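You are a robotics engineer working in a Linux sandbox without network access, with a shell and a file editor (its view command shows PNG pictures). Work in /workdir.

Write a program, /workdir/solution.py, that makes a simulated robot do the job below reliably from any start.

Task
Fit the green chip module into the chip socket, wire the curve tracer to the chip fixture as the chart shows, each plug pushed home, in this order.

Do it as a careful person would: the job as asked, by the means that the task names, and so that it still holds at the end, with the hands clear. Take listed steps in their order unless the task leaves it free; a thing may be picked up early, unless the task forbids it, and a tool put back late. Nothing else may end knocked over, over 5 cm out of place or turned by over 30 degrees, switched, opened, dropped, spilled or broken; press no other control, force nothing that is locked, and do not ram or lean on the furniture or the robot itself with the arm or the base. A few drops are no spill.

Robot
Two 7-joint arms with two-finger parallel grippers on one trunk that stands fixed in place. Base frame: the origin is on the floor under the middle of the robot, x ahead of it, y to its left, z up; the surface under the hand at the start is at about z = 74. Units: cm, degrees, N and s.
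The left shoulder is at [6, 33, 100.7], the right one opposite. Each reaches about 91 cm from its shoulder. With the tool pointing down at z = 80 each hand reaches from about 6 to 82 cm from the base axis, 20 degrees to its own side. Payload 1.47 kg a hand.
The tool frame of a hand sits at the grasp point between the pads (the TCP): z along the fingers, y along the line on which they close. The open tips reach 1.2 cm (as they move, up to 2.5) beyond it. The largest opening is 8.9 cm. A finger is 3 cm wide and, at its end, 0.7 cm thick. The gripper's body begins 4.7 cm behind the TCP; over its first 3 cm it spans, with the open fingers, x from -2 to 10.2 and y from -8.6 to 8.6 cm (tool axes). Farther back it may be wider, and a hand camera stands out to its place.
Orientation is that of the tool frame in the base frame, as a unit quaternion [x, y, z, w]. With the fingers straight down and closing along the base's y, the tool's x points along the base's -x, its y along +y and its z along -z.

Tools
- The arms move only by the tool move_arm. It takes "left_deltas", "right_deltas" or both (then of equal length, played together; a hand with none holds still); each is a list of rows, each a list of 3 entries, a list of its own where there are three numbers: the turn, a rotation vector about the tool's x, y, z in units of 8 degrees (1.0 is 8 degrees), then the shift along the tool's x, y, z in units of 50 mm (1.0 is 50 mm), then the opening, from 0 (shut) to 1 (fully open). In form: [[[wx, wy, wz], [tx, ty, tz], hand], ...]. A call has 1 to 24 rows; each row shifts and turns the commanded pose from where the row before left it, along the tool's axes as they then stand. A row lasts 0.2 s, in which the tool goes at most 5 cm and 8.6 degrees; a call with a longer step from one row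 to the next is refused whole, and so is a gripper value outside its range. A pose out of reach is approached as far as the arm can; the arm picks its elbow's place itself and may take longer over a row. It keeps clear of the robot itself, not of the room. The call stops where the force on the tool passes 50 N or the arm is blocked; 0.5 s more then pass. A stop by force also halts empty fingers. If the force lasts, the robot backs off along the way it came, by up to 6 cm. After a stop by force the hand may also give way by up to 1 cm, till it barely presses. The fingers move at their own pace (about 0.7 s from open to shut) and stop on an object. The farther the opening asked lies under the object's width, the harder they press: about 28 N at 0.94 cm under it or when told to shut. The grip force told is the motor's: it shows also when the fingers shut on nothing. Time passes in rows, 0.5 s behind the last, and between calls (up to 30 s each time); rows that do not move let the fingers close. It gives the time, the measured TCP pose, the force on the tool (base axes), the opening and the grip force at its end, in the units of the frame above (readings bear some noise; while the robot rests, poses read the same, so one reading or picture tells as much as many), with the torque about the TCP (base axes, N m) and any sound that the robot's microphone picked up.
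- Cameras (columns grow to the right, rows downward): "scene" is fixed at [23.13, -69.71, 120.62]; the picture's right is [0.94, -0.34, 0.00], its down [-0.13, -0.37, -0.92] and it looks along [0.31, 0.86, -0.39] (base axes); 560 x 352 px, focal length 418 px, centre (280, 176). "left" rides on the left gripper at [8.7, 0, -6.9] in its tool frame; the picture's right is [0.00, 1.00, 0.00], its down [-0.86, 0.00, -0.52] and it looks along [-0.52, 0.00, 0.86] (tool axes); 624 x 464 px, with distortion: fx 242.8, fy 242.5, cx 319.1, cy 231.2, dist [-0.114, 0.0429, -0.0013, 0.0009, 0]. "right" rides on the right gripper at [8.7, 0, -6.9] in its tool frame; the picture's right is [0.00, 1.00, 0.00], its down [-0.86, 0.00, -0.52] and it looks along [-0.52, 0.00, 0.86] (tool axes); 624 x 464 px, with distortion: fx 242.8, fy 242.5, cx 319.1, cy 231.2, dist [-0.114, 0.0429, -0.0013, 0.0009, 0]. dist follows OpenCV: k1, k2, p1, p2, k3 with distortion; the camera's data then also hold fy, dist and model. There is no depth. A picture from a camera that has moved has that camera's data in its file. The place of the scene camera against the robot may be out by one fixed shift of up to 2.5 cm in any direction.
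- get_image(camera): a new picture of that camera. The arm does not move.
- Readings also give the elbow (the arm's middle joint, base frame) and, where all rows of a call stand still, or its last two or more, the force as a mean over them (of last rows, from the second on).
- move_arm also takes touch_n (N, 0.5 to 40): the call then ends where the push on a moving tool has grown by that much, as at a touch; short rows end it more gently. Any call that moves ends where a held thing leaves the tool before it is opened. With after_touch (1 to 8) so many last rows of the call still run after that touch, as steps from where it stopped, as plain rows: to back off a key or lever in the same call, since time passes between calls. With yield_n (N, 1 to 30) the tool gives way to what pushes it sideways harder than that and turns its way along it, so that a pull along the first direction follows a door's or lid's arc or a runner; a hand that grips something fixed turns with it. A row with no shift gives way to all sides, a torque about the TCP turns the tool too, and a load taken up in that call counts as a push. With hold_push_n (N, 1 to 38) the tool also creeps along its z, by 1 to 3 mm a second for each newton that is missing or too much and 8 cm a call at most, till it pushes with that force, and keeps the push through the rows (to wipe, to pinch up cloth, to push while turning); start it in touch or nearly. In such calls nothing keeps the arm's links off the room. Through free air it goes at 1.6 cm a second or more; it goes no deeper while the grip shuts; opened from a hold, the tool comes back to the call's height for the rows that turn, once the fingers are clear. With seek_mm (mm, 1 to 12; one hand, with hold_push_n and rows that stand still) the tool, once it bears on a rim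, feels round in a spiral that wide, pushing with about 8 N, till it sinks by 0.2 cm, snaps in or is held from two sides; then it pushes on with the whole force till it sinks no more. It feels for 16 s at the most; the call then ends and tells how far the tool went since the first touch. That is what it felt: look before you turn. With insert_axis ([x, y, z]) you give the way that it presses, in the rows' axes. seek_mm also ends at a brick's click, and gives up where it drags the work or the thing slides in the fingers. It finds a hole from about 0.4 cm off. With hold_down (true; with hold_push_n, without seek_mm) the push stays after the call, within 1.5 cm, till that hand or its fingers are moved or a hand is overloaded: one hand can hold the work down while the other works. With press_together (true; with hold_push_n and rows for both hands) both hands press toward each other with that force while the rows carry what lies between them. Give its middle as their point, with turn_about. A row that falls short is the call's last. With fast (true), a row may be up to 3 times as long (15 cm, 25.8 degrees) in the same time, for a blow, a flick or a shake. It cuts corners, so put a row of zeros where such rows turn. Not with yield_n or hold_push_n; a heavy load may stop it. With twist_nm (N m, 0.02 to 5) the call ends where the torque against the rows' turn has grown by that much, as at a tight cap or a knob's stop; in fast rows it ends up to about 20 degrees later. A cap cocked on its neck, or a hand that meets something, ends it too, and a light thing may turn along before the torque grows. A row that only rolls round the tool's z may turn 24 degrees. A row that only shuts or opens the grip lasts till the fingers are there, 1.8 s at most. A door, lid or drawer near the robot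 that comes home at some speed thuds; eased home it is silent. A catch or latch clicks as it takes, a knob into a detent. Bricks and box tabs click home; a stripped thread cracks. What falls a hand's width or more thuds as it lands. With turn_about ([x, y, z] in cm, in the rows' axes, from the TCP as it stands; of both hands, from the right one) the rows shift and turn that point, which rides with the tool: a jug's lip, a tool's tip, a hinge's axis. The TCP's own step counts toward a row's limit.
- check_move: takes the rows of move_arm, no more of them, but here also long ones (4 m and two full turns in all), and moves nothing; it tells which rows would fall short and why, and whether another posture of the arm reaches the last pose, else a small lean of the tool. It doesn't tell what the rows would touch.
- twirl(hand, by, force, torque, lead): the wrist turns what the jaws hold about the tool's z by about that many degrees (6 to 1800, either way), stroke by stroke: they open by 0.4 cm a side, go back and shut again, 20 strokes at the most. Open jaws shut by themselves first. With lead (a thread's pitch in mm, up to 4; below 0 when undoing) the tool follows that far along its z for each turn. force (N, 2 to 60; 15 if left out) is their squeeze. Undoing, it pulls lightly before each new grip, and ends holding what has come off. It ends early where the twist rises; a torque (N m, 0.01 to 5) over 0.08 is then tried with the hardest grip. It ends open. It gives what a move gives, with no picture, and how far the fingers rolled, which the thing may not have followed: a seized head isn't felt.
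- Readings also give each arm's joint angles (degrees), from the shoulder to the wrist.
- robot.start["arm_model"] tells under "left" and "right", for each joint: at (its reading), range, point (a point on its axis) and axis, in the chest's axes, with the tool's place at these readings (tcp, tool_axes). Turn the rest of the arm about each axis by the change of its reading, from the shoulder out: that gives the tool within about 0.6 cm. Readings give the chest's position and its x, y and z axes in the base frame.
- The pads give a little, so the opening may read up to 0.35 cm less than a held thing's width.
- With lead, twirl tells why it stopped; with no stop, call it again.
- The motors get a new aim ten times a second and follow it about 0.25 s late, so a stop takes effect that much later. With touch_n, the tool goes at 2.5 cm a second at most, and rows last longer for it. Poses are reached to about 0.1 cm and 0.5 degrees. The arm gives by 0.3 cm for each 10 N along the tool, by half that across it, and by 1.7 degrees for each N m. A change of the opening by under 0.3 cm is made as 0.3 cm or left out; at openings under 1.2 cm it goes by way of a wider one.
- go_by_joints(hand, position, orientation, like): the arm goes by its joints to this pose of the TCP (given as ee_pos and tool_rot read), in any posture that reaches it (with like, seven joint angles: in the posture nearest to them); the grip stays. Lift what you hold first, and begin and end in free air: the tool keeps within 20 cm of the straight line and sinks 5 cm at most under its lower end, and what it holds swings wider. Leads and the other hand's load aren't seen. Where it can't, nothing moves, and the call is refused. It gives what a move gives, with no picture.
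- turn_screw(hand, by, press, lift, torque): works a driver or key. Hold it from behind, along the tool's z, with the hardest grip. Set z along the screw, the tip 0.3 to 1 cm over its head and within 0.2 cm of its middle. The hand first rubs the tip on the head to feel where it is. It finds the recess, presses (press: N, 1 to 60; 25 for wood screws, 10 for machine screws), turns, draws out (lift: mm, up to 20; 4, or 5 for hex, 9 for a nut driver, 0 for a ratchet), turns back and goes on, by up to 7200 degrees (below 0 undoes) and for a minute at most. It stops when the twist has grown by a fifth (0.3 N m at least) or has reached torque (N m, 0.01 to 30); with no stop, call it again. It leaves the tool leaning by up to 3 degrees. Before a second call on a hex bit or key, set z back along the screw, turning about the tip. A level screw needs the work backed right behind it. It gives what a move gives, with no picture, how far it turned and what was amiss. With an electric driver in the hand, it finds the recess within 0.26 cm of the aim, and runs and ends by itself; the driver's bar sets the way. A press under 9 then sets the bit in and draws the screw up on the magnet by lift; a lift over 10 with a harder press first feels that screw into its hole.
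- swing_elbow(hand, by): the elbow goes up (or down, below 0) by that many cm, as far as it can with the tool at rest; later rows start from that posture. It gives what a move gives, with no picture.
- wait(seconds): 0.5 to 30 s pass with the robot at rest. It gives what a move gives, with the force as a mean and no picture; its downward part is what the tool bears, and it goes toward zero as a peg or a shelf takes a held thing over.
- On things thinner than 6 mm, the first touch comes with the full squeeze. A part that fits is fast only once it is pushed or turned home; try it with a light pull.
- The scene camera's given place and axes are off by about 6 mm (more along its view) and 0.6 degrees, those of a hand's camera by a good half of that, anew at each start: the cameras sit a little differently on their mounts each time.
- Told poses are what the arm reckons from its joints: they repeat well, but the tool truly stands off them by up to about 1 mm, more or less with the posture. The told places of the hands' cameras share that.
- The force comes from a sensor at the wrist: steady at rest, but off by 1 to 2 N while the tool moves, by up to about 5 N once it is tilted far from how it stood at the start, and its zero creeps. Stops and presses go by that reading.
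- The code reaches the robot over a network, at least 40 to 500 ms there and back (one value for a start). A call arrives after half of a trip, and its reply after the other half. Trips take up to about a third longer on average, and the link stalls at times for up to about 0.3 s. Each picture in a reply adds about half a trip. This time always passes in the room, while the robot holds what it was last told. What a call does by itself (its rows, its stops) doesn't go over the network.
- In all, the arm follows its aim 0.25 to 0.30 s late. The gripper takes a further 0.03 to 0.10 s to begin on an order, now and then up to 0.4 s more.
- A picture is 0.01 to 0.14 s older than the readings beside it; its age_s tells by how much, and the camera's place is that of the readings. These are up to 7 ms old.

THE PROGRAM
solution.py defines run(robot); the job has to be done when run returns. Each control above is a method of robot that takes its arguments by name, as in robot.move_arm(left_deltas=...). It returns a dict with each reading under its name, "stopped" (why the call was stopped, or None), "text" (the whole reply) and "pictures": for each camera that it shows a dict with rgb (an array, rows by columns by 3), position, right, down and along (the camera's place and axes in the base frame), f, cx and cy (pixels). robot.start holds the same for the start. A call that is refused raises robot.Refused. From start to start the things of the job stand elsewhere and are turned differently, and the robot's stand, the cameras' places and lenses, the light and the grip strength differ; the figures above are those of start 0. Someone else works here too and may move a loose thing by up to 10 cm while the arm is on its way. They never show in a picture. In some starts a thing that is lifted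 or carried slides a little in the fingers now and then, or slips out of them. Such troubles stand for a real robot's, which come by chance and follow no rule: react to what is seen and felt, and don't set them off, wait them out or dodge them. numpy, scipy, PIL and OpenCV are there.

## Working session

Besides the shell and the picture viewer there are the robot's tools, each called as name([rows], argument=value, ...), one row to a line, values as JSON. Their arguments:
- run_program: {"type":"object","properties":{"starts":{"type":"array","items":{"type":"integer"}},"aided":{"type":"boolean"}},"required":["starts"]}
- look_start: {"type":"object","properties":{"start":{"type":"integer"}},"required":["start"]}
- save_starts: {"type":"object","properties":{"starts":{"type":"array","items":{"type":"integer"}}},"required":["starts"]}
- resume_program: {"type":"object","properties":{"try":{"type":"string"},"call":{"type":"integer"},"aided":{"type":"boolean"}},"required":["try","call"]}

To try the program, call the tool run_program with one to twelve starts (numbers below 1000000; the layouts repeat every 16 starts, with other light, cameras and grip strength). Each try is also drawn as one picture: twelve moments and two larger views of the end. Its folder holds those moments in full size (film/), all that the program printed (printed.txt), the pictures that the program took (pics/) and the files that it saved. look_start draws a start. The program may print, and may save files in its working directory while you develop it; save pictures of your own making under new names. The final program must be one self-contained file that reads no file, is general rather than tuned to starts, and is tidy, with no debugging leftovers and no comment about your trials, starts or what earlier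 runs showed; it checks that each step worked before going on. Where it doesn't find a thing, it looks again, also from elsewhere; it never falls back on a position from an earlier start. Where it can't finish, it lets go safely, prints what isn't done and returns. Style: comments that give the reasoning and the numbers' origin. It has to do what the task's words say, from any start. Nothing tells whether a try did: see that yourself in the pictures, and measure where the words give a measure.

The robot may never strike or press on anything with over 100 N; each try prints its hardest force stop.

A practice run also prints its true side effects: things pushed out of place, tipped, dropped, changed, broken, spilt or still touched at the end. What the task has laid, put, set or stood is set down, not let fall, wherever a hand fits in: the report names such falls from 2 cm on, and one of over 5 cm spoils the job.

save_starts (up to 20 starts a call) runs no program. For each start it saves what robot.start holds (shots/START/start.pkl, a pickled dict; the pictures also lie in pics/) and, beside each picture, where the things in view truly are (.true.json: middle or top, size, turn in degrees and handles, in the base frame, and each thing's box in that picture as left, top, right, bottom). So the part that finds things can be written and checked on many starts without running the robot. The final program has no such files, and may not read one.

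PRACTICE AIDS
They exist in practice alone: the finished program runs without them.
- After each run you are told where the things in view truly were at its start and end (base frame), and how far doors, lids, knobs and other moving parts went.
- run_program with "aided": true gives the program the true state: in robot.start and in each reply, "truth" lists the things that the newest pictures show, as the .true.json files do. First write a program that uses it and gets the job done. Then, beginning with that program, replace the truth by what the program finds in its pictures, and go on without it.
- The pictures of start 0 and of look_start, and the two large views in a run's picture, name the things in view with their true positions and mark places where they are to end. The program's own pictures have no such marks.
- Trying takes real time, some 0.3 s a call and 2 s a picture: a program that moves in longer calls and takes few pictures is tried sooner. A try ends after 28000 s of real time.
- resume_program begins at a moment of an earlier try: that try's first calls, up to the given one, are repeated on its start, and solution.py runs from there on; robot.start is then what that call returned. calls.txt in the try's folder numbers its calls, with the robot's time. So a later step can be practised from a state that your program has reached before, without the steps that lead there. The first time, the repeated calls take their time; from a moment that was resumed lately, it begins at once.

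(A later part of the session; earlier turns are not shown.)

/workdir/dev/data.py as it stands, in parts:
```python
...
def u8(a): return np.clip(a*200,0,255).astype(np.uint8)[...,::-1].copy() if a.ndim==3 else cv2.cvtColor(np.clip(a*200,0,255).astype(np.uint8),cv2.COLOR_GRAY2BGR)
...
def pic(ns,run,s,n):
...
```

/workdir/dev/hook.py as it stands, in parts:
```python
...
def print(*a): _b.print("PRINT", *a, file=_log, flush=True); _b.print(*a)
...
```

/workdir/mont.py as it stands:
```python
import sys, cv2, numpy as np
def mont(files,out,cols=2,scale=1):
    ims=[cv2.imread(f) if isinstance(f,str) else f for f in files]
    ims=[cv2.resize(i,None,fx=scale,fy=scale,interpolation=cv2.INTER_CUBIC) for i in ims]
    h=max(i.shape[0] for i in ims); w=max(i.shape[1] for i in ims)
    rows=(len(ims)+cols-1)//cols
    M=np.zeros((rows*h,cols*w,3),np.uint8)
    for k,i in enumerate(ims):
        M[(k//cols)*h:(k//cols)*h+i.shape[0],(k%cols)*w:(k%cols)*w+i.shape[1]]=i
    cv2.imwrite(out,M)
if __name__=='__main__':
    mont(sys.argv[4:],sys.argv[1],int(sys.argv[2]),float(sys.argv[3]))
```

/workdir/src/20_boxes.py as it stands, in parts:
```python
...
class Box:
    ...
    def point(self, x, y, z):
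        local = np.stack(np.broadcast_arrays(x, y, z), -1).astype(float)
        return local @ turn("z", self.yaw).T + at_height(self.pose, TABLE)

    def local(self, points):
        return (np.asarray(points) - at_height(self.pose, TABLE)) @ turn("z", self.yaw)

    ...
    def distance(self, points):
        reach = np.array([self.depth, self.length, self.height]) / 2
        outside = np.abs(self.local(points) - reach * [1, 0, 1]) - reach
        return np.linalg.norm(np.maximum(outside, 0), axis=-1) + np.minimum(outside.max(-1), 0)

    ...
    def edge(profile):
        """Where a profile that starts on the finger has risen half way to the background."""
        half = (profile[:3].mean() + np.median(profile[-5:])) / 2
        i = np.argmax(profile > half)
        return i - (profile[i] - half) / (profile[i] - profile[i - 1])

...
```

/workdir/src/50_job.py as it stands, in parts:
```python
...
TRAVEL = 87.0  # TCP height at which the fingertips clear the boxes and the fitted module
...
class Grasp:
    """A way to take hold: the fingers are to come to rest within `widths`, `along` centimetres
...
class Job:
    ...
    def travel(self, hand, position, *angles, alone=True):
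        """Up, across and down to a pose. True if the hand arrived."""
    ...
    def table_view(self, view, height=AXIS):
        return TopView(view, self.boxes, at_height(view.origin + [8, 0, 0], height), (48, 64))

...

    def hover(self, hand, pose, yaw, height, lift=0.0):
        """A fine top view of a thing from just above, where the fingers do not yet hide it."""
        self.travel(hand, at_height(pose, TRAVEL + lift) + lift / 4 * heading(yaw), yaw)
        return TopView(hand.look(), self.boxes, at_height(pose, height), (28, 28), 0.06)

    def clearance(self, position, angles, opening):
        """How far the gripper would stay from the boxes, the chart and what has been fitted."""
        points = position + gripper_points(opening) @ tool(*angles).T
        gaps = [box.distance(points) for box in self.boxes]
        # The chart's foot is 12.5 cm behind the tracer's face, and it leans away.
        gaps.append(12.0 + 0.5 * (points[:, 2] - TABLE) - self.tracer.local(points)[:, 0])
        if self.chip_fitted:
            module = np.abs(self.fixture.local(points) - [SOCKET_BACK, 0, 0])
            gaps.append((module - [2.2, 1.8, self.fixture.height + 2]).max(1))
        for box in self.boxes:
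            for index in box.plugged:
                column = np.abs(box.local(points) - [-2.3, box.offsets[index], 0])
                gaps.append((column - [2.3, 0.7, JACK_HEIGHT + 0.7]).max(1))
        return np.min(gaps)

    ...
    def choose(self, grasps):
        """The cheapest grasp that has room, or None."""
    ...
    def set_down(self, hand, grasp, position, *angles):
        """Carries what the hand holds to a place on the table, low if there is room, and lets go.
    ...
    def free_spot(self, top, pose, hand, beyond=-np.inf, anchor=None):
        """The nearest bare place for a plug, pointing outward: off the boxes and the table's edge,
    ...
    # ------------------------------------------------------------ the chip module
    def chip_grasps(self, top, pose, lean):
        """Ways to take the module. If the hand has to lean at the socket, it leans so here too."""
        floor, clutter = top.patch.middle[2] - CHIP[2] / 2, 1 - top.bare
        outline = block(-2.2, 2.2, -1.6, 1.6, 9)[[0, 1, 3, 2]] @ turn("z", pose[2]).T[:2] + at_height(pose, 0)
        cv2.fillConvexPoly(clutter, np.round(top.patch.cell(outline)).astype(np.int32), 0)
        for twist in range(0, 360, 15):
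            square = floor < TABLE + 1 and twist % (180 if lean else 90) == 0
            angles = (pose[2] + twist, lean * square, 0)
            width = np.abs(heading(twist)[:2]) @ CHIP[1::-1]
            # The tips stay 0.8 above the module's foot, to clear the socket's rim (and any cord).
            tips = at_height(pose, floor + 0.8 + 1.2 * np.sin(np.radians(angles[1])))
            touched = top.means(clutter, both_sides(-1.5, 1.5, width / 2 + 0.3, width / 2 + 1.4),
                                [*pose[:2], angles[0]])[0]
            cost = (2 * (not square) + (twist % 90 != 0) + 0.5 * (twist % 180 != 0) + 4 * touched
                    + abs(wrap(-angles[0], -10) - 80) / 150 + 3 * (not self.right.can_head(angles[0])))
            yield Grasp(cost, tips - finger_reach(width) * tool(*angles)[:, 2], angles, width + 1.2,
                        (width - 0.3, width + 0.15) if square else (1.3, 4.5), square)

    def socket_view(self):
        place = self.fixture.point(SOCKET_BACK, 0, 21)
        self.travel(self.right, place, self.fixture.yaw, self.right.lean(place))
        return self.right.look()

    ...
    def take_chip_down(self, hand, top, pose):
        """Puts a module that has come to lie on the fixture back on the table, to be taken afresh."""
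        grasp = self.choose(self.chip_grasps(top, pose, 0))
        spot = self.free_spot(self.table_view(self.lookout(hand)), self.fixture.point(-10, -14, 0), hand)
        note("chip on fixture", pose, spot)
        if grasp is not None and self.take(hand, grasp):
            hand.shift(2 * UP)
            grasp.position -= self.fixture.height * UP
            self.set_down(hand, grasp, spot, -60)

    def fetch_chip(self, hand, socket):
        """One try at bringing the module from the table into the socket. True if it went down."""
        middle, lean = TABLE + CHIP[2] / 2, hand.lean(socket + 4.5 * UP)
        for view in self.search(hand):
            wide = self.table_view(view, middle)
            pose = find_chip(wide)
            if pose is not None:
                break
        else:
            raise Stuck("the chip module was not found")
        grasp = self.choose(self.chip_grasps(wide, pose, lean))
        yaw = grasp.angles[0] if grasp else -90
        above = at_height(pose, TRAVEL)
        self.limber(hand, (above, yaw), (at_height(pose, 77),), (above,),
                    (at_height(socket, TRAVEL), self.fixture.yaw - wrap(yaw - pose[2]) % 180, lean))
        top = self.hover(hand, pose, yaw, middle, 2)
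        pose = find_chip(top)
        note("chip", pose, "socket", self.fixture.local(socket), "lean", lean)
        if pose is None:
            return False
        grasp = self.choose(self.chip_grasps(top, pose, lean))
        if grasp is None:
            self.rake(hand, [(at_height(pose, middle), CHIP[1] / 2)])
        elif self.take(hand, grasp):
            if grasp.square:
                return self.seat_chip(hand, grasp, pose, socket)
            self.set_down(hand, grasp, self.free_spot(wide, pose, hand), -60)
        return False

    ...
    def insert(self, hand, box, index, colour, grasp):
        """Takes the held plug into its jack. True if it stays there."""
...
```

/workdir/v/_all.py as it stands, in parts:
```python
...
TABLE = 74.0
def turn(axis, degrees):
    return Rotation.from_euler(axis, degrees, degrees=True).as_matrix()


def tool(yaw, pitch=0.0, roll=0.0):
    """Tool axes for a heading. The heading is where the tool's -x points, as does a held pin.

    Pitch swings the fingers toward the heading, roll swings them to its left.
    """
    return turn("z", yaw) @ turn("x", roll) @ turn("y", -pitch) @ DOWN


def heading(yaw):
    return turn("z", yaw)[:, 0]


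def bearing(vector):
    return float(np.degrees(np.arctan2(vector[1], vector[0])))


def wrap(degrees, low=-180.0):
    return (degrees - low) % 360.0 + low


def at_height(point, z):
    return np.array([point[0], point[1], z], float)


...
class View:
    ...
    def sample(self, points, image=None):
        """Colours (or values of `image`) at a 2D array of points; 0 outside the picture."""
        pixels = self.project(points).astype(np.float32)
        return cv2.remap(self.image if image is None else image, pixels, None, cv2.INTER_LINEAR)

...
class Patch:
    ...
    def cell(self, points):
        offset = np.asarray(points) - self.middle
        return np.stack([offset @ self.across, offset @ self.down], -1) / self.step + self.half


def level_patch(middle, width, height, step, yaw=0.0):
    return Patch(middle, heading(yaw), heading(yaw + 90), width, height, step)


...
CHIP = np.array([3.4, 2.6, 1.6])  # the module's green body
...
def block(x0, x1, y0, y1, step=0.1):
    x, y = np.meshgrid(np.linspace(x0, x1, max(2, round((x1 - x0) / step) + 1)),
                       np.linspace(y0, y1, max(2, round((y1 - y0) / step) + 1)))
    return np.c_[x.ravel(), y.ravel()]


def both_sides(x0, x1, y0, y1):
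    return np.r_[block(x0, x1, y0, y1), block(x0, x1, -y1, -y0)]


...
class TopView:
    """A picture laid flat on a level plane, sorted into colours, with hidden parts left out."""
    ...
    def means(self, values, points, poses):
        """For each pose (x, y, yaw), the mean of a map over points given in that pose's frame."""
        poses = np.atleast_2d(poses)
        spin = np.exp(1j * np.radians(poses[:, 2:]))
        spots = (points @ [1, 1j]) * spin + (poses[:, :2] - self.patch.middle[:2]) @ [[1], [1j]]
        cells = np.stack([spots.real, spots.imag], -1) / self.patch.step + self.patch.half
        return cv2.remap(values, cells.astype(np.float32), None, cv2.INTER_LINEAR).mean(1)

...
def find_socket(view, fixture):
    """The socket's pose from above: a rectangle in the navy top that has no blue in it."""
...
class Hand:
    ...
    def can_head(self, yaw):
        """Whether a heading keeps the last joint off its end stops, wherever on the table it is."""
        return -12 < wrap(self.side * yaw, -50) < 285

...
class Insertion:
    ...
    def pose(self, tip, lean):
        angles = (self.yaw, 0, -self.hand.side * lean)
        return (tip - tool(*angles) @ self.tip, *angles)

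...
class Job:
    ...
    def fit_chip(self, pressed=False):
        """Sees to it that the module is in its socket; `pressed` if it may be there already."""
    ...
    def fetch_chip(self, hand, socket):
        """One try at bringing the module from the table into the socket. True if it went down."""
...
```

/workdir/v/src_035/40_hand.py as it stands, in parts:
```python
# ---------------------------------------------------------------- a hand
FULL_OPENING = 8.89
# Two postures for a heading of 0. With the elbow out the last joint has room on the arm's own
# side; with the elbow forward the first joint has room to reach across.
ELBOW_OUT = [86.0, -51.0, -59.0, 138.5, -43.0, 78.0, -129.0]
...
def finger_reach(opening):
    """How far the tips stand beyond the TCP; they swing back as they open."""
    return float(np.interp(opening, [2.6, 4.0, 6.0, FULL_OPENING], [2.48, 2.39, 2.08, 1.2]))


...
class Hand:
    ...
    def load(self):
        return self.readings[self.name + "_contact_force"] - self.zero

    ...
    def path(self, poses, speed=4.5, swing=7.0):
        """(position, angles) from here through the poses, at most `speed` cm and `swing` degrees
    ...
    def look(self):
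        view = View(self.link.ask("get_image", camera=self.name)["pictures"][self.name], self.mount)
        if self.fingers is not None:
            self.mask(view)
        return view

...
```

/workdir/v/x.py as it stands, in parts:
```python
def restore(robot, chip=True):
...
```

```bash
cd /workdir; cp -r src v/src_036; python3 - <<'E'
p='src/50_job.py'; s=open(p).read()
old=s[s.index('    def hover(self'):s.index('    def clearance(self')]
new='''    def hover(self, hand, pose, yaw, height, lift=0.0):
        """A fine top view of a thing from just above, where the fingers do not yet hide it. The
        camera rides behind them, and is brought forward if it would look across a box's edge."""
        middle = at_height(pose, height)
        for ahead in (lift / 4, 4, 8):
            place = at_height(pose, TRAVEL + lift) + ahead * heading(yaw)
            sight = np.linspace(middle, place + tool(yaw) @ CAMERA, 40)
            gaps = np.min([box.distance(sight) for box in self.boxes], 0)
            if gaps.min() > min(gaps[0] - 0.5, 2.0):  # a plug or the module reaches 2 from its middle
                break
        self.travel(hand, place, yaw)
        return TopView(hand.look(), self.boxes, middle, (28, 28), 0.06)

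'''
s=s.replace(old,new)
old='''        if pose is None:
            return False
        grasp = self.choose(self.chip_grasps(top, pose, lean))
'''
new='''        if pose is None:
            self.failed += [grasp] if grasp else []  # so that the next look is from another side
            return False
        grasp = self.choose(self.chip_grasps(top, pose, lean))
'''
assert old in s; s=s.replace(old,new)
open(p,'w').write(s)
p='src/40_hand.py'; s=open(p).read()
s=s.replace('''FULL_OPENING = 8.89
''','''FULL_OPENING = 8.89
CAMERA = np.array([8.7, 0.0, -6.9])  # in the tool frame
''',1)
open(p,'w').write(s)
E
grep -n "FINGERTIP\|def make_boxes" -A0 src/*.py; grep -n "def make_boxes" -A8 src/20_boxes.py
cat > v/t_dead.py <<'E'
import sys; sys.path.insert(0,'/workdir/dev')
from data import *
ns=load(); ns['note']=lambda *a:None
globals().update(ns)
v,boxes=pic(ns,36,148,14)
class R: pass
r=R(); r.start={f'{h}_{k}':x for h in('left','right') for k,x in dict(gripper_width=0,ee_pos=[50,0,90],tool_rot=[0,1,0,0]).items()}
job=Job(r); job.boxes=job.tracer,job.fixture=boxes
fx=job.fixture; print(fx.pose,fx.depth,fx.length,fx.height,job.tracer.pose,job.tracer.length,job.tracer.height)
top=job.table_view(v,TABLE+0.8); top.bare[:]=1
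def can_rake(point,radius):
    hand=job.right
    gap=lambda p:min(b.distance(p) for b in job.boxes)
    if gap(point)<1.4+2*radius and fx.local(point)[0]<=0: return 'v'
    out=np.array([gap(point+0.1*a)-gap(point) for a in np.eye(3)])*[1,1,0]; out/=np.linalg.norm(out)+1e-9
    behind=min(1.1+radius,gap(point)-1.5); edge=at_height(point-behind*out,TABLE+0.08)
    for roll in range(20,46,5):
        angles=(bearing(out)-90*hand.side,0,-roll*hand.side)
        position=edge-tool(*angles)@[0,0.7*hand.side,finger_reach(0)]
        if 0.6<gap(point)<5.5 and job.clearance(position,angles,0)>0.2: return 'r' if behind>1.75 else 't'
    return '#'
for yaw in (0,45,90,135):
    print('yaw',yaw)
    for x in np.arange(12,-7,-1.0):
        line=''
        for y in np.arange(4,-23,-0.75):
            p=fx.point(x,y,0.8); pose=np.r_[p[:2],yaw]
            c=p+block(-1.7,1.7,-1.3,1.3,0.5)@turn('z',yaw).T[:2]
            if fx.distance(c).min()<0.0: line+=' '; continue
            g=job.choose(job.chip_grasps(top,pose,0))
            line+= can_rake(p,1.3) if g is None else ('.' if g.square else 'o')
        print('%5.1f'%x,line)
E
python3 v/t_dead.py
```

```text
src/20_boxes.py:160:FINGERTIP = np.array([1.5, 0.0, 2.22])  # the shut fingers' edge nearest the camera, tool frame
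--
src/20_boxes.py:216:def make_boxes():
--
src/50_job.py:152:            views, tip = [hand.look()], hand.position + hand.axes @ FINGERTIP
216:def make_boxes():
217-    """Measured on the equipment: jack count, pitch, rings' height; depth, length and height."""
218-    return (Box("curve tracer", 5, 4.2, 4.13, (10.3, 23.8, 7.8), COLOURS),
219-            Box("chip fixture", 8, 3.3, 4.29, (10.2, 27.5, 8.2)))
220-
221-
[ 65.35 -11.48   0.22] 10.2 27.5 8.2 [65.34 18.53 -0.05] 23.8 7.8
yaw 0
 12.0 ####################################
 11.0                           ##########
 10.0                           ####rr##..
  9.0                           tttrrroo..
  8.0                           tt........
  7.0                           tt........
  6.0                           tt........
  5.0                           tt........
  4.0                           tt........
  3.0                           tt........
  2.0                           tt........
  1.0                           tt........
  0.0                           vo........
 -1.0                           vo........
 -2.0 vvvvvvvvvvvvvvvvvvvvvvvvoooo........
 -3.0 ....................................
 -4.0 ....................................
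 -5.0 ....................................
 -6.0 ....................................
yaw 45
 12.0                         ############
 11.0                          ###########
 10.0                            ###rr##oo
  9.0                            ttrrroooo
  8.0                            toooo....
  7.0                            toooo....
  6.0                            toooo....
  5.0                            toooo....
  4.0                            toooo....
  3.0                            toooo....
  2.0                            toooo....
  1.0                            to.......
  0.0                            oo.......
 -1.0                           v.........
 -2.0                          .o.........
 -3.0 ooooooooooooooooooooooooo...........
 -4.0 oooooooooooooooooooooo..............
 -5.0 oooooooooooooooooooooo..............
 -6.0 ....................................
yaw 90
 12.0 ####################################
 11.0                           ##########
 10.0                           ####rr##..
  9.0                           tttrrroo..
  8.0                           tt........
  7.0                           tt........
  6.0                           tt........
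  5.0                           tt........
  4.0                           tt........
  3.0                           tt........
  2.0                           tt........
  1.0                           tt........
  0.0                           vo........
 -1.0                           vo........
 -2.0 vvvvvvvvvvvvvvvvvvvvvvvvoooo........
 -3.0 ....................................
 -4.0 ....................................
 -5.0 ....................................
 -6.0 ....................................
yaw 135
 12.0                          ###########
 11.0                           ##########
 10.0                            ###rr##oo
  9.0                            tt.......
  8.0                            toooo....
  7.0                            toooo....
  6.0                            toooo....
  5.0                            toooo....
  4.0                            toooo....
  3.0                            toooo....
  2.0                            toooo....
  1.0                            to.......
  0.0                            oo.......
 -1.0                          vv.........
 -2.0                         ..o.........
 -3.0 ooooooooooooooooooooooooo...........
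 -4.0 oooooooooooooooooooooo..............
 -5.0 oooooooooooooooooooooo..............
 -6.0 ....................................
```

```bash
cd /workdir; python3 - <<'E'
p='src/50_job.py'; s=open(p).read()
old=s[s.index('    def chip_grasps(self'):s.index('    def socket_view(self')]
new='''    def chip_grasps(self, top, pose, lean):
        """Ways to take the module. If the hand has to lean at the socket, it leans so here too.
        Close to a box, a hand that slants away from it can still take the module's outer part."""
        floor, clutter = top.patch.middle[2] - CHIP[2] / 2, 1 - top.bare
        outline = block(-2.2, 2.2, -1.6, 1.6, 9)[[0, 1, 3, 2]] @ turn("z", pose[2]).T[:2] + at_height(pose, 0)
        cv2.fillConvexPoly(clutter, np.round(top.patch.cell(outline)).astype(np.int32), 0)
        for twist, slant in product(range(0, 360, 15), (0, 1, -1)):
            square = floor < TABLE + 1 and twist % (180 if lean else 90) == 0 and not slant
            angles = (pose[2] + twist, lean if square else 15 * slant, 0)
            width = np.abs(heading(twist)[:2]) @ CHIP[1::-1]
            # The tips stay 0.8 above the module's foot, to clear the socket's rim (and any cord).
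            tips = at_height(pose, floor + 0.8 + 1.2 * np.sin(np.radians(lean * square)))
            tips -= 0.6 * slant * heading(angles[0])
            touched = top.means(clutter, both_sides(-1.5, 1.5, width / 2 + 0.3, width / 2 + 1.4),
                                [*tips[:2], angles[0]])[0]
            cost = (2 * (not square) + 2 * abs(slant) + (twist % 90 != 0) + 0.5 * (twist % 180 != 0)
                    + 4 * touched + abs(wrap(-angles[0], -10) - 80) / 150
                    + 3 * (not self.right.can_head(angles[0])))
            yield Grasp(cost, tips - finger_reach(width) * tool(*angles)[:, 2], angles, width + 1.2,
                        (width - 0.3, width + 0.15) if square else (1.3, 4.5), square)

'''
s=s.replace(old,new)
s=s.replace("self.set_down(hand, grasp, spot, -60)","self.set_down(hand, grasp, spot, -60, grasp.angles[1])")
s=s.replace("self.set_down(hand, grasp, self.free_spot(wide, pose, hand), -60)","self.set_down(hand, grasp, self.free_spot(wide, pose, hand), -60, grasp.angles[1])")
open(p,'w').write(s)
E
sed -i "s/('.' if g.square else 'o')/('.' if g.square else 's' if g.angles[1] else 'o')/; s/for yaw in (0,45,90,135)/for yaw in (0,20,45,100)/" v/t_dead.py; time python3 v/t_dead.py
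```

```text
[ 65.35 -11.48   0.22] 10.2 27.5 8.2 [65.34 18.53 -0.05] 23.8 7.8
yaw 0
 12.0 ####################################
 11.0                           ########ss
 10.0                           ####rr#s..
  9.0                           tttrssoo..
  8.0                           ss........
  7.0                           ss........
  6.0                           ss........
  5.0                           ss........
  4.0                           ss........
  3.0                           ss........
  2.0                           ss........
  1.0                           ss........
  0.0                           ss........
 -1.0                           so........
 -2.0 ssssssssssssssssssssssssssoo........
 -3.0 ....................................
 -4.0 ....................................
 -5.0 ....................................
 -6.0 ....................................
yaw 20
 12.0                          ###########
 11.0                          #########ss
 10.0                           ####rrsooo
  9.0                            ttsssoooo
  8.0                            so.......
  7.0                            so.......
  6.0                            soo......
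  5.0                            sso......
  4.0                            sso......
  3.0                            sso......
  2.0                            sso......
  1.0                            soo......
  0.0                            ooo......
 -1.0                            oo.......
 -2.0                        sso..........
 -3.0 ssssssssssssssssssoooo..............
 -4.0 ooooooooooooooooooo.................
 -5.0 ....................................
 -6.0 ....................................
yaw 45
 12.0                         ############
 11.0                          ##########s
 10.0                            ###rrssoo
  9.0                            tssssoooo
  8.0                            soooo....
  7.0                            soooo....
  6.0                            soooo....
  5.0                            soooo....
  4.0                            soooo....
  3.0                            soooo....
  2.0                            soooo....
  1.0                            so.......
  0.0                            so.......
 -1.0                           s.........
 -2.0                          so.........
 -3.0 ooooooooooooooooooooooooo...........
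 -4.0 oooooooooooooooooooooo..............
 -5.0 oooooooooooooooooooooo..............
 -6.0 ....................................
yaw 100
 12.0 ####################################
 11.0                           #########s
 10.0                           ####rrss..
  9.0                            tssssso..
  8.0                            s........
  7.0                            s........
  6.0                            s........
  5.0                            ss.......
  4.0                            so.......
  3.0                            so.......
  2.0                            so.......
  1.0                            so.......
  0.0                            oo.......
 -1.0                           soo.......
 -2.0 sssssssssssssssssssssssssooo........
 -3.0 sssssssssssssssssssss...............
 -4.0 ....................................
 -5.0 ....................................
 -6.0 ....................................
real	0m25.068s
user	0m24.315s
sys	0m0.180s
```

```bash
cd /workdir; grep -l "rake/fetch_chip\|shove/rake/fetch_chip" runs/03[2-6]_*/log.txt; cat > dev/x_slant.py <<'E'
def experiment(robot):
    job = restore(robot, chip=False)
    for h in job.hands: h.opening = 0
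    real = job.chip_grasps
    for sign in (1, -1):
        job.chip_grasps = lambda *a: (g for g in real(*a) if g.angles[1] == 15 * sign and not g.square)
        view = job.socket_view()
        socket = find_socket(view, job.fixture)
        job.fetch_chip(job.right, at_height(socket, TABLE + job.fixture.height))
    job.chip_grasps = real
    job.fit_chip()
    print(job.chip_fitted)
E
./mkres 36 148 13 dev/x_slant.py
```

```text
1880 solution.py
```

resume_program(try="036_start148", call=34)

```text
start 148: the program ran to its end; ended at 168 s after 64 calls; force stops 0; side effects: none; picture: runs/037_start148/film.png
truly, at the start (base frame, cm): green chip module middle [72.5, -33.8, 74.9], turned 0.0 degrees; chip socket top [68.9, -11.5, 82.2], turned -90.0 degrees; blue test lead middle [42.8, 10.6, 74.2]; blue test plug middle [42.9, 37.7, 74.6], turned 0.0 degrees; blue test plug middle [42.5, -16.4, 74.6], turned 179.0 degrees; red test lead middle [49.3, -9.1, 74.3]; red test plug middle [49.1, 17.8, 74.6], turned 178.0 degrees; red test plug middle [49.0, -36.0, 74.6], turned 1.0 degrees; green test lead middle [51.2, 3.2, 74.3]; green test plug middle [50.8, 29.9, 74.6], turned 179.0 degrees; green test plug middle [49.8, -23.6, 74.6], turned -4.0 degrees; black test lead middle [55.3, -2.1, 74.2]; black test plug middle [57.2, 24.9, 74.6], turned 169.0 degrees; black test plug middle [53.4, -29.1, 74.6], turned 38.0 degrees; yellow test lead middle [59.8, 5.9, 74.2]; yellow test plug middle [58.8, 32.9, 74.6], turned 6.0 degrees
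truly, at the end (base frame, cm): green chip module middle [68.9, -11.5, 83.1], turned -90.0 degrees; chip socket top [68.9, -11.5, 82.2], turned -90.0 degrees; blue test lead middle [42.8, 10.6, 74.2]; blue test plug middle [42.9, 37.7, 74.6], turned 0.0 degrees; blue test plug middle [42.5, -16.4, 74.6], turned 179.0 degrees; red test lead middle [49.3, -9.1, 74.3]; red test plug middle [49.1, 17.8, 74.6], turned 178.0 degrees; red test plug middle [49.0, -36.0, 74.6], turned 1.0 degrees; green test lead middle [51.2, 3.2, 74.3]; green test plug middle [50.8, 29.9, 74.6], turned 179.0 degrees; green test plug middle [49.8, -23.6, 74.6], turned -4.0 degrees; black test lead middle [55.3, -2.1, 74.2]; black test plug middle [57.2, 24.9, 74.6], turned 169.0 degrees; black test plug middle [53.4, -29.1, 74.6], turned 38.0 degrees; yellow test lead middle [59.8, 5.9, 74.2]; yellow test plug middle [58.8, 32.9, 74.6], turned 6.0 degrees
True
```

```bash
cd /workdir; ./lg 037 148 | cut -c1-200; ./pv 037 148 3 6 9 12
```

```text
1 [55/1] R travel/socket_view/experiment 1  [69.18, -11.46, 95.0] F [-0.2, 0.4, -0.4] w 0.0 j [24, 42, -8, -164]  
2 PIC 1 right socket_view/experiment
3 [58/5] R travel/lookout/search 4  [54.34, -19.49, 99.5] F [0.1, 0.0, 0.4] w 0.0 j [27, 5, -12, -165]  
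4 PIC 2 right lookout/search/fetch_chip/experiment
5 check every row is in reach
6 [64/11] R travel/hover/fetch_chip 24  [65.5, -25.01, 92.88] F [0.7, -0.3, 1.1] w 0.0 j [32, 31, -32, -19]  
7 [68/15] R travel/hover/fetch_chip 14  [71.88, -28.12, 88.72] F [-0.2, 0.1, -0.9] w 0.0 j [30, 51, -44, 68]  
8 PIC 3 right hover/fetch_chip/experiment
  # chip [ 71.79 -28.26 103.  ] socket [ 3.83 -0.03  8.2 ] lean 0.0
9 [70/18] R travel/take/fetch_chip 3  [72.14, -29.43, 87.18] F [-0.3, 0.4, 0.1] w 3.82 j [18, 53, -36, 59]  
10 [74/22] R take/fetch_chip 2 {'touch_n': 6.0} [72.08, -29.48, 79.51] F [-0.2, 0.3, -0.3] w 3.82 j [18, 58, -34, 56]  
11 [76/23] R take/fetch_chip 1  [72.01, -29.44, 78.86] F [-0.4, 0.4, -0.1] w 3.82 j [18, 58, -33, 56]  
12 [77/25] R take/fetch_chip 5 {'touch_n': 4} [72.1, -29.48, 77.1] F [0.0, 0.4, -0.3] w 3.82 j [17, 60, -33, 55]  
  # take [ 72.07 -29.47  77.2 ] ((103.0), 15, 0) short 0.10
13 [79/26] R grip/take/fetch_chip 1  [72.11, -29.46, 77.14] F [0.3, 0.4, -0.1] w 2.59 j [17, 60, -33, 55]  
14 [86/36] R set_down/fetch_chip/experiment 24 {'touch_n': 6.0} [63.23, -35.15, 80.67] F [0.1, 0.1, -0.4] w 2.59 j [23, 36, -24, -76]  
15 [88/39] R set_down/fetch_chip/experiment 6 {'touch_n': 6.0} [60.93, -36.58, 80.64] F [-0.4, -0.1, -0.5] w 2.59 j [17, 25, -18, -112]  
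16 [90/42] R set_down/fetch_chip 1 {'touch_n': 6.0} [60.93, -36.71, 78.4] F [0.1, -0.2, 0.2] w 2.59 j [16, 28, -18, -111]  
17 [91/44] R set_down/fetch_chip 4 {'touch_n': 3} [60.99, -36.69, 77.13] F [-0.6, 0.2, 3.0] w 2.59 j [16, 29, -18, -111]  
18 [93/46] R grip/set_down/fetch_chip 1  [60.97, -36.68, 76.95] F [0.1, 0.0, 0.1] w 3.82 j [16, 30, -18, -111]  
19 [96/48] R travel/socket_view/experiment 12  [69.13, -11.35, 94.97] F [0.4, 0.7, 0.1] w 3.82 j [18, 42, 2, -161]  
20 PIC 4 right socket_view/experiment
21 [98/51] R travel/lookout/search 4  [54.29, -19.47, 99.34] F [0.2, 0.1, -0.7] w 2.2 j [16, 5, 0, -164]  
22 PIC 5 right lookout/search/fetch_chip/experiment
23 check every row is in reach
24 [102/57] R travel/hover/fetch_chip 9  [61.99, -38.14, 89.12] F [0.0, 0.0, 0.0] w 2.2 j [5, 22, -12, -130]  
25 PIC 6 right hover/fetch_chip/experiment
  # chip [ 61.53 -37.67 120.  ] socket [ 3.83 -0.05  8.2 ] lean 0.0
26 [105/60] R travel/take/fetch_chip 3  [62.12, -38.71, 87.05] F [0.1, 0.4, 0.0] w 3.82 j [-2, 31, -11, -139]  
27 [109/64] R take/fetch_chip 2 {'touch_n': 6.0} [62.14, -38.75, 79.54] F [0.0, 0.0, 0.2] w 3.82 j [-3, 37, -9, -141]  
28 [110/65] R take/fetch_chip 1  [62.14, -38.77, 78.81] F [0.1, 0.4, 0.2] w 3.82 j [-3, 38, -9, -141]  
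29 [112/67] R take/fetch_chip 5 {'touch_n': 4} [62.17, -38.8, 77.18] F [0.3, 0.2, -0.1] w 3.82 j [-3, 40, -8, -142]  
  # take [ 62.15 -38.75  77.2 ] ((300.0), -15, 0) short 0.06
30 [113/68] R grip/take/fetch_chip 1  [62.19, -38.8, 77.22] F [0.4, 0.3, 0.2] w 2.59 j [-3, 40, -8, -142]  
31 [117/74] R set_down/fetch_chip/experiment 3 {'touch_n': 6.0} [56.66, -37.65, 80.7] F [0.5, 0.4, -0.2] w 2.59 j [0, 26, -10, -142]  
32 [119/77] R set_down/fetch_chip 1 {'touch_n': 6.0} [56.71, -37.56, 78.36] F [0.1, 0.3, 0.3] w 2.59 j [-1, 29, -10, -143]  
33 [121/80] R set_down/fetch_chip 4 {'touch_n': 3} [56.72, -37.57, 77.34] F [0.5, 0.3, 0.8] w 2.59 j [-1, 30, -9, -143] STOP 
34 [122/81] R grip/set_down/fetch_chip 1  [56.71, -37.57, 77.34] F [0.3, 0.3, 0.3] w 3.82 j [-1, 30, -9, -143]  
35 [126/84] R travel/socket_view/fit_chip 12  [69.15, -11.62, 95.07] F [0.6, 0.2, 0.5] w 3.82 j [17, 42, 3, -160]  
36 PIC 7 right socket_view/fit_chip/experiment
37 [128/88] R travel/lookout/search 4  [54.31, -19.49, 99.44] F [-0.1, 0.2, 0.3] w 2.2 j [12, 5, 4, -165]  
38 PIC 8 right lookout/search/fetch_chip/fit_chip/experiment
39 check every row is in reach
40 [132/92] R travel/hover/fetch_chip 9  [56.39, -36.86, 88.97] F [0.8, 0.1, -0.1] w 2.2 j [3, 12, -8, -126]  
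41 PIC 9 right hover/fetch_chip/fit_chip/experiment
  # chip [ 56.07 -36.43 120.  ] socket [ 3.83 -0.05  8.2 ] lean 0.0
42 [134/95] R travel/take/fetch_chip 1  [56.05, -36.36, 87.02] F [0.1, 0.5, 0.1] w 3.82 j [3, 13, -7, -125]  
43 [138/99] R take/fetch_chip 2 {'touch_n': 6.0} [56.13, -36.5, 79.7] F [0.4, 0.1, 0.3] w 3.82 j [5, 21, -9, -127]  
44 [139/100] R take/fetch_chip 1  [56.05, -36.38, 78.84] F [0.3, 0.1, 0.3] w 3.82 j [5, 22, -9, -127]  
45 [141/101] R take/fetch_chip 4 {'touch_n': 4} [56.04, -36.38, 77.32] F [0.1, 0.1, 0.2] w 3.82 j [4, 24, -8, -128]  
  # take [ 56.07 -36.43  77.28] ((300.0), 0.0, 0) short 0.07
46 [143/103] R grip/take/fetch_chip 1  [56.07, -36.38, 77.35] F [0.0, 0.1, 0.5] w 2.59 j [4, 24, -8, -128]  
47 [146/109] R seat_chip/fetch_chip/fit_chip 14  [69.2, -11.69, 87.55] F [0.5, 0.4, 0.0] w 2.59 j [15, 45, 6, -159]  
48 [147/110] R seat_chip/fetch_chip/fit_chip 1  [69.12, -11.5, 86.85] F [0.2, 0.4, -0.1] w 2.59 j [15, 46, 6, -159]  
49 [148/112] R seat_chip/fetch_chip 1  [69.11, -11.47, 86.38] F [0.2, 0.0, 0.1] w 2.59 j [15, 46, 6, -159]  
50 [151/115] R seat_chip/fetch_chip 5 {'touch_n': 3} [69.23, -11.48, 85.59] F [0.1, 0.0, 0.8] w 2.59 j [15, 47, 6, -159] STOP 
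  # chip touch [0.08 0.04 0.04]
51 [152/117] R seat_chip/fetch_chip 1  [69.23, -11.48, 85.59] F [0.2, 0.0, 0.6] w 2.59 j [15, 47, 6, -159]  
52 [153/119] R grip/seat_chip/fetch_chip 1  [69.23, -11.48, 85.58] F [0.0, 0.0, 0.4] w 3.82 j [15, 47, 6, -159]  
53 [154/120] R seat_chip/fetch_chip 1  [69.18, -11.5, 88.14] F [0.3, 0.2, 0.1] w 3.82 j [15, 45, 6, -159]  
54 [156/122] R grip/seat_chip/fetch_chip 1  [69.17, -11.51, 88.11] F [0.1, 0.4, -0.1] w 0.0 j [15, 45, 6, -159]  
55 [158/124] R seat_chip/fetch_chip 9 {'touch_n': 4} [69.22, -11.48, 86.7] F [0.1, 0.1, 1.0] w 0.0 j [15, 46, 6, -159] STOP 
56 [160/126] R press/seat_chip 2  [69.23, -11.47, 86.68] F [-1.3, -0.9, 7.5] w 0.0 j [15, 46, 6, -159]  
57 [161/129] R press/seat_chip 2  [69.23, -11.48, 86.67] F [-3.8, -1.2, 13.9] w 0.0 j [15, 46, 6, -159]  
58 [162/131] R press/seat_chip 2  [69.22, -11.48, 86.66] F [-4.3, -2.0, 17.6] w 0.0 j [15, 46, 7, -159]  
59 [163/132] R press/seat_chip 1  [69.21, -11.48, 86.66] F [-2.5, -1.3, 19.2] w 0.0 j [15, 45, 7, -159]  
60 [164/134] R press/seat_chip 1  [69.2, -11.48, 86.66] F [-2.7, -0.6, 21.2] w 0.0 j [15, 45, 7, -159]  
61 [166/136] R press/seat_chip 1  [69.2, -11.48, 86.66] F [-0.9, -0.6, 22.1] w 0.0 j [15, 45, 7, -159]  
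  # chip pressed 1.9535390793426046 [-1.1 -0.6 22. ]
62 [167/138] R seat_chip/fetch_chip 1  [68.81, -11.71, 87.78] F [0.5, -0.1, 0.1] w 0.0 j [14, 44, 7, -159]  
63 [168/139] R travel/socket_view/fit_chip 2  [69.09, -11.33, 95.0] F [0.3, 0.4, -0.1] w 0.0 j [15, 42, 8, -159]  
64 PIC 10 right socket_view/fit_chip/experiment
  # chip seated? 0.744606 [-0.05  0.    0.  ]
PRINT TrueTraceback (most recent call last):
  File "/workdir/./pv", line 6, in <module>
    d=pickle.load(open(f'/workdir/runs/{run:03d}_start{s}/p{int(n):03d}.pkl','rb')); im=cv2.imdecode(d['pic']['png'],1)[:400]
                  ~~~~^^^^^^^^^^^^^^^^^^^^^^^^^^^^^^^^^^^^^^^^^^^^^^^^^^^^^^^^^^^^
FileNotFoundError: [Errno 2] No such file or directory: '/workdir/runs/037_start148/p012.pkl'
```

View /workdir/v/p.png

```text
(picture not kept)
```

```bash
cd /workdir; cat > dev/x_chip.py <<'E'
def experiment(robot):
    job = restore(robot, chip=False)
    for h in job.hands: h.opening = 0
    job.fit_chip()
    print(job.chip_fitted)
E
./mkres 36 148 13 dev/x_chip.py
```

```text
1873 solution.py
```

resume_program(try="036_start148", call=34)

```text
start 148: the program ran to its end; ended at 131 s after 47 calls; force stops 0; side effects: none; picture: runs/038_start148/film.png
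truly, at the start (base frame, cm): green chip module middle [72.5, -33.8, 74.9], turned 0.0 degrees; chip socket top [68.9, -11.5, 82.2], turned -90.0 degrees; blue test lead middle [42.8, 10.6, 74.2]; blue test plug middle [42.9, 37.7, 74.6], turned 0.0 degrees; blue test plug middle [42.5, -16.4, 74.6], turned 179.0 degrees; red test lead middle [49.3, -9.1, 74.3]; red test plug middle [49.1, 17.8, 74.6], turned 178.0 degrees; red test plug middle [49.0, -36.0, 74.6], turned 1.0 degrees; green test lead middle [51.2, 3.2, 74.3]; green test plug middle [50.8, 29.9, 74.6], turned 179.0 degrees; green test plug middle [49.8, -23.6, 74.6], turned -4.0 degrees; black test lead middle [55.3, -2.1, 74.2]; black test plug middle [57.2, 24.9, 74.6], turned 169.0 degrees; black test plug middle [53.4, -29.1, 74.6], turned 38.0 degrees; yellow test lead middle [59.8, 5.9, 74.2]; yellow test plug middle [58.8, 32.9, 74.6], turned 6.0 degrees
truly, at the end (base frame, cm): green chip module middle [68.9, -11.6, 83.1], turned 90.0 degrees; chip socket top [68.9, -11.5, 82.2], turned -90.0 degrees; blue test lead middle [42.8, 10.6, 74.2]; blue test plug middle [42.9, 37.7, 74.6], turned 0.0 degrees; blue test plug middle [42.5, -16.4, 74.6], turned 179.0 degrees; red test lead middle [49.3, -9.1, 74.3]; red test plug middle [49.1, 17.8, 74.6], turned 178.0 degrees; red test plug middle [49.0, -36.0, 74.6], turned 1.0 degrees; green test lead middle [51.2, 3.2, 74.3]; green test plug middle [50.8, 29.9, 74.6], turned 179.0 degrees; green test plug middle [49.8, -23.6, 74.6], turned -4.0 degrees; black test lead middle [55.3, -2.1, 74.2]; black test plug middle [57.2, 24.9, 74.6], turned 169.0 degrees; black test plug middle [53.4, -29.1, 74.6], turned 38.0 degrees; yellow test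 lead middle [59.8, 5.9, 74.2]; yellow test plug middle [58.8, 32.9, 74.6], turned 6.0 degrees
True
```

```bash
cd /workdir; ./lg 038 148 | cut -c1-200; ./pv 038 148 3 4
```

```text
1 [55/1] R travel/socket_view/fit_chip 1  [69.19, -11.48, 95.12] F [-0.2, 0.4, 0.3] w 0.0 j [24, 42, -8, -164]  
2 PIC 1 right socket_view/fit_chip/experiment
3 [58/5] R travel/lookout/search 4  [54.31, -19.46, 99.38] F [0.0, -0.1, 0.2] w 0.0 j [27, 5, -12, -165]  
4 PIC 2 right lookout/search/fetch_chip/fit_chip/experiment
5 check every row is in reach
6 [62/10] R travel/hover/fetch_chip 12  [73.78, -36.45, 89.16] F [0.1, 0.1, 0.4] w 0.0 j [10, 51, -24, -113]  
7 PIC 3 right hover/fetch_chip/fit_chip/experiment
  # chip [ 71.73 -28.71 103.  ] socket [ 3.82 -0.02  8.2 ] lean 0.0
8 [64/13] R travel/take/fetch_chip 2  [71.66, -28.86, 86.93] F [0.5, -0.2, 0.2] w 3.82 j [18, 45, -22, -108]  
9 [68/17] R take/fetch_chip 2 {'touch_n': 6.0} [71.68, -28.63, 79.6] F [0.2, 0.4, 0.0] w 3.82 j [18, 50, -22, -109]  
10 [69/17] R take/fetch_chip 1  [71.76, -28.65, 78.96] F [0.4, 0.4, 0.2] w 3.82 j [18, 51, -22, -110]  
11 [71/20] R take/fetch_chip 5 {'touch_n': 4} [71.75, -28.79, 77.5] F [-0.9, 0.2, 0.7] w 3.82 j [18, 52, -21, -110] STOP 
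  # take [ 71.73 -28.71  77.28] ((283.0), 0.0, 0) short 0.24
12 [72/21] R take/fetch_chip 1  [71.76, -28.81, 77.6] F [-0.1, 0.2, 0.0] w 3.82 j [18, 52, -21, -110]  
13 [73/22] R grip/take/fetch_chip 1  [71.68, -28.77, 77.6] F [0.1, 0.1, 0.0] w 2.59 j [18, 52, -21, -110]  
14 [81/34] R set_down/fetch_chip/fit_chip 5 {'touch_n': 6.0} [60.9, -37.02, 81.08] F [0.0, 0.0, -0.3] w 2.59 j [16, 28, -22, -134]  
15 [83/36] R set_down/fetch_chip 1 {'touch_n': 6.0} [60.97, -37.11, 78.77] F [0.3, 0.3, 0.1] w 2.59 j [15, 31, -21, -135]  
16 [85/38] R set_down/fetch_chip 4 {'touch_n': 3} [60.95, -37.07, 77.6] F [0.1, 0.5, 1.0] w 2.59 j [14, 32, -20, -135]  
17 [86/40] R grip/set_down/fetch_chip 1  [60.96, -37.07, 77.6] F [0.3, 0.5, 0.4] w 3.82 j [14, 32, -20, -135]  
18 [89/43] R travel/socket_view/fit_chip 12  [69.14, -11.41, 94.99] F [0.1, 0.2, -0.4] w 3.82 j [24, 42, -8, -164]  
19 PIC 4 right socket_view/fit_chip/experiment
20 [92/47] R travel/lookout/search 4  [54.37, -19.49, 99.34] F [-0.1, 0.2, 0.5] w 2.2 j [24, 5, -9, -165]  
21 PIC 5 right lookout/search/fetch_chip/fit_chip/experiment
22 check every row is in reach
23 [96/51] R travel/hover/fetch_chip 9  [61.47, -37.44, 89.07] F [0.4, 0.4, 0.0] w 2.2 j [15, 22, -22, -132]  
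24 PIC 6 right hover/fetch_chip/fit_chip/experiment
  # chip [ 60.94 -37.05 120.5 ] socket [ 3.85 -0.05  8.2 ] lean 0.0
25 [98/54] R travel/take/fetch_chip 1  [60.87, -37.06, 87.07] F [-0.2, 0.2, 0.1] w 3.82 j [16, 22, -22, -132]  
26 [102/58] R take/fetch_chip 2 {'touch_n': 6.0} [60.96, -37.1, 79.6] F [0.2, 0.0, 0.4] w 3.82 j [13, 30, -19, -134]  
27 [103/59] R take/fetch_chip 1  [60.89, -37.05, 78.81] F [0.0, 0.1, 0.4] w 3.82 j [13, 30, -19, -134]  
28 [104/60] R take/fetch_chip 4 {'touch_n': 4} [61.02, -37.03, 77.31] F [0.1, -0.3, 0.2] w 3.82 j [12, 32, -18, -134]  
  # take [ 60.94 -37.05  77.28] ((300.5), 0.0, 0) short 0.09
29 [105/62] R grip/take/fetch_chip 1  [61.04, -37.01, 77.35] F [0.3, -0.3, 0.5] w 2.59 j [12, 32, -18, -134]  
30 [109/66] R seat_chip/fetch_chip/fit_chip 13  [69.22, -11.6, 87.66] F [-0.3, -0.2, 0.0] w 2.59 j [21, 45, -4, -163]  
31 [110/68] R seat_chip/fetch_chip/fit_chip 1  [69.26, -11.51, 86.81] F [0.4, 0.2, -0.3] w 2.59 j [21, 46, -4, -163]  
32 [111/70] R seat_chip/fetch_chip 1  [69.19, -11.53, 86.45] F [0.3, 0.3, -0.1] w 2.59 j [21, 46, -4, -163]  
33 [113/72] R seat_chip/fetch_chip 5 {'touch_n': 3} [69.21, -11.5, 85.59] F [0.2, 0.1, 0.7] w 2.59 j [21, 46, -4, -163] STOP 
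  # chip touch [-0.02  0.01  0.04]
34 [114/74] R seat_chip/fetch_chip 1  [69.21, -11.5, 85.59] F [0.1, 0.1, 0.3] w 2.59 j [21, 46, -4, -163]  
35 [116/75] R grip/seat_chip/fetch_chip 1  [69.21, -11.5, 85.59] F [0.2, 0.0, 0.1] w 3.82 j [21, 46, -4, -163]  
36 [117/76] R seat_chip/fetch_chip 1  [69.16, -11.53, 88.09] F [0.3, 0.1, 0.3] w 3.82 j [21, 45, -4, -163]  
37 [118/78] R grip/seat_chip/fetch_chip 1  [69.16, -11.53, 88.1] F [0.2, 0.1, 0.1] w 0.0 j [21, 45, -4, -163]  
38 [121/80] R seat_chip/fetch_chip 9 {'touch_n': 4} [69.23, -11.55, 86.69] F [-0.2, 0.2, 0.7] w 0.0 j [21, 46, -3, -163] STOP 
39 [122/82] R press/seat_chip 3  [69.25, -11.54, 86.67] F [-2.1, -1.1, 7.8] w 0.0 j [21, 45, -3, -163]  
40 [123/84] R press/seat_chip 2  [69.25, -11.54, 86.66] F [-4.8, -1.2, 14.0] w 0.0 j [21, 45, -3, -163]  
41 [125/86] R press/seat_chip 2  [69.25, -11.54, 86.66] F [-3.7, -0.8, 16.9] w 0.0 j [21, 45, -3, -163]  
42 [126/87] R press/seat_chip 1  [69.25, -11.54, 86.66] F [-2.8, -0.9, 18.9] w 0.0 j [21, 45, -3, -163]  
43 [127/89] R press/seat_chip 1  [69.25, -11.55, 86.66] F [-0.5, -0.2, 20.4] w 0.0 j [21, 44, -3, -163]  
44 [128/90] R press/seat_chip 1  [69.24, -11.55, 86.66] F [0.6, -0.2, 21.0] w 0.0 j [21, 44, -3, -163]  
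  # chip pressed 1.9420916650752105 [ 0.3 -0.5 21.1]
45 [129/91] R seat_chip/fetch_chip 1  [68.83, -11.72, 87.8] F [0.2, 0.4, -0.4] w 0.0 j [20, 44, -3, -162]  
46 [130/93] R travel/socket_view/fit_chip 2  [69.12, -11.4, 94.96] F [0.3, 0.1, -0.2] w 0.0 j [20, 42, -2, -162]  
47 PIC 7 right socket_view/fit_chip/experiment
  # chip seated? 0.8223906 [-0.15 -0.06 -0.5 ]
PRINT True
```

```bash
cd /workdir; python3 - <<'E'
import sys; sys.path.insert(0,'/workdir/dev')
from data import *
ns=load(); globals().update(ns)
ims=[]
for n,mid in ((3,[71.73,-28.71,75.6]),(6,[60.94,-37.05,75.6]),(4,[69.2,-11.5,82.6]),(7,[69.2,-11.5,83.9])):
    v,b=pic(ns,38,148,n); p=level_patch(mid,7,7,0.02); ims.append(u8(v.sample(p.points)))
cv2.imwrite('v/p.png',np.hstack(ims))
E
```

```text
(no output)
```

View /workdir/v/p.png

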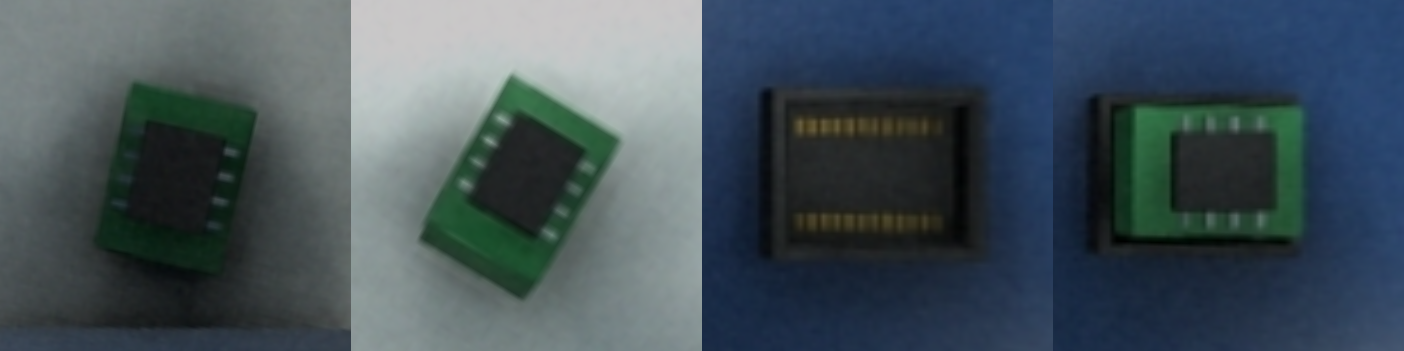

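```bash
cd /workdir; ls -d runs/0[23]*_start* | wc -l; grep -H "seat_chip.*left the tool" runs/*/log.txt | cut -c1-170; echo; grep -c "left the tool" runs/03[2-6]*/log.txt | grep -v ":0"
```

```text
70
runs/013_start63/log.txt:39 [61/84] R seat_chip/fit_chip 23  [67.95, 2.79, 87.47] F [-0.2, 0.0, -0.1] w 0.0 j [29, 69, 4, -136] STOP right hand out of reach, approached a
runs/014_start66/log.txt:32 [39/43] R ask/do/seat_chip/fetch_chip/fit_chip 22  [44.58, -26.27, 87.45] F [0.7, -0.4, -0.2] w 0.0 j [26, -7, -16, -46] STOP stopped in row 5
runs/036_start148/log.txt:33 [51/123] R seat_chip/fetch_chip/fit_chip 17  [71.32, -25.59, 87.48] F [0.2, 0.2, -0.3] w 0.0 j [20, 44, -22, -125] STOP heard: thud | stopped

runs/033_start126/log.txt:5
runs/034_start126/log.txt:3
runs/035_start131/log.txt:2
runs/036_start148/log.txt:1
```

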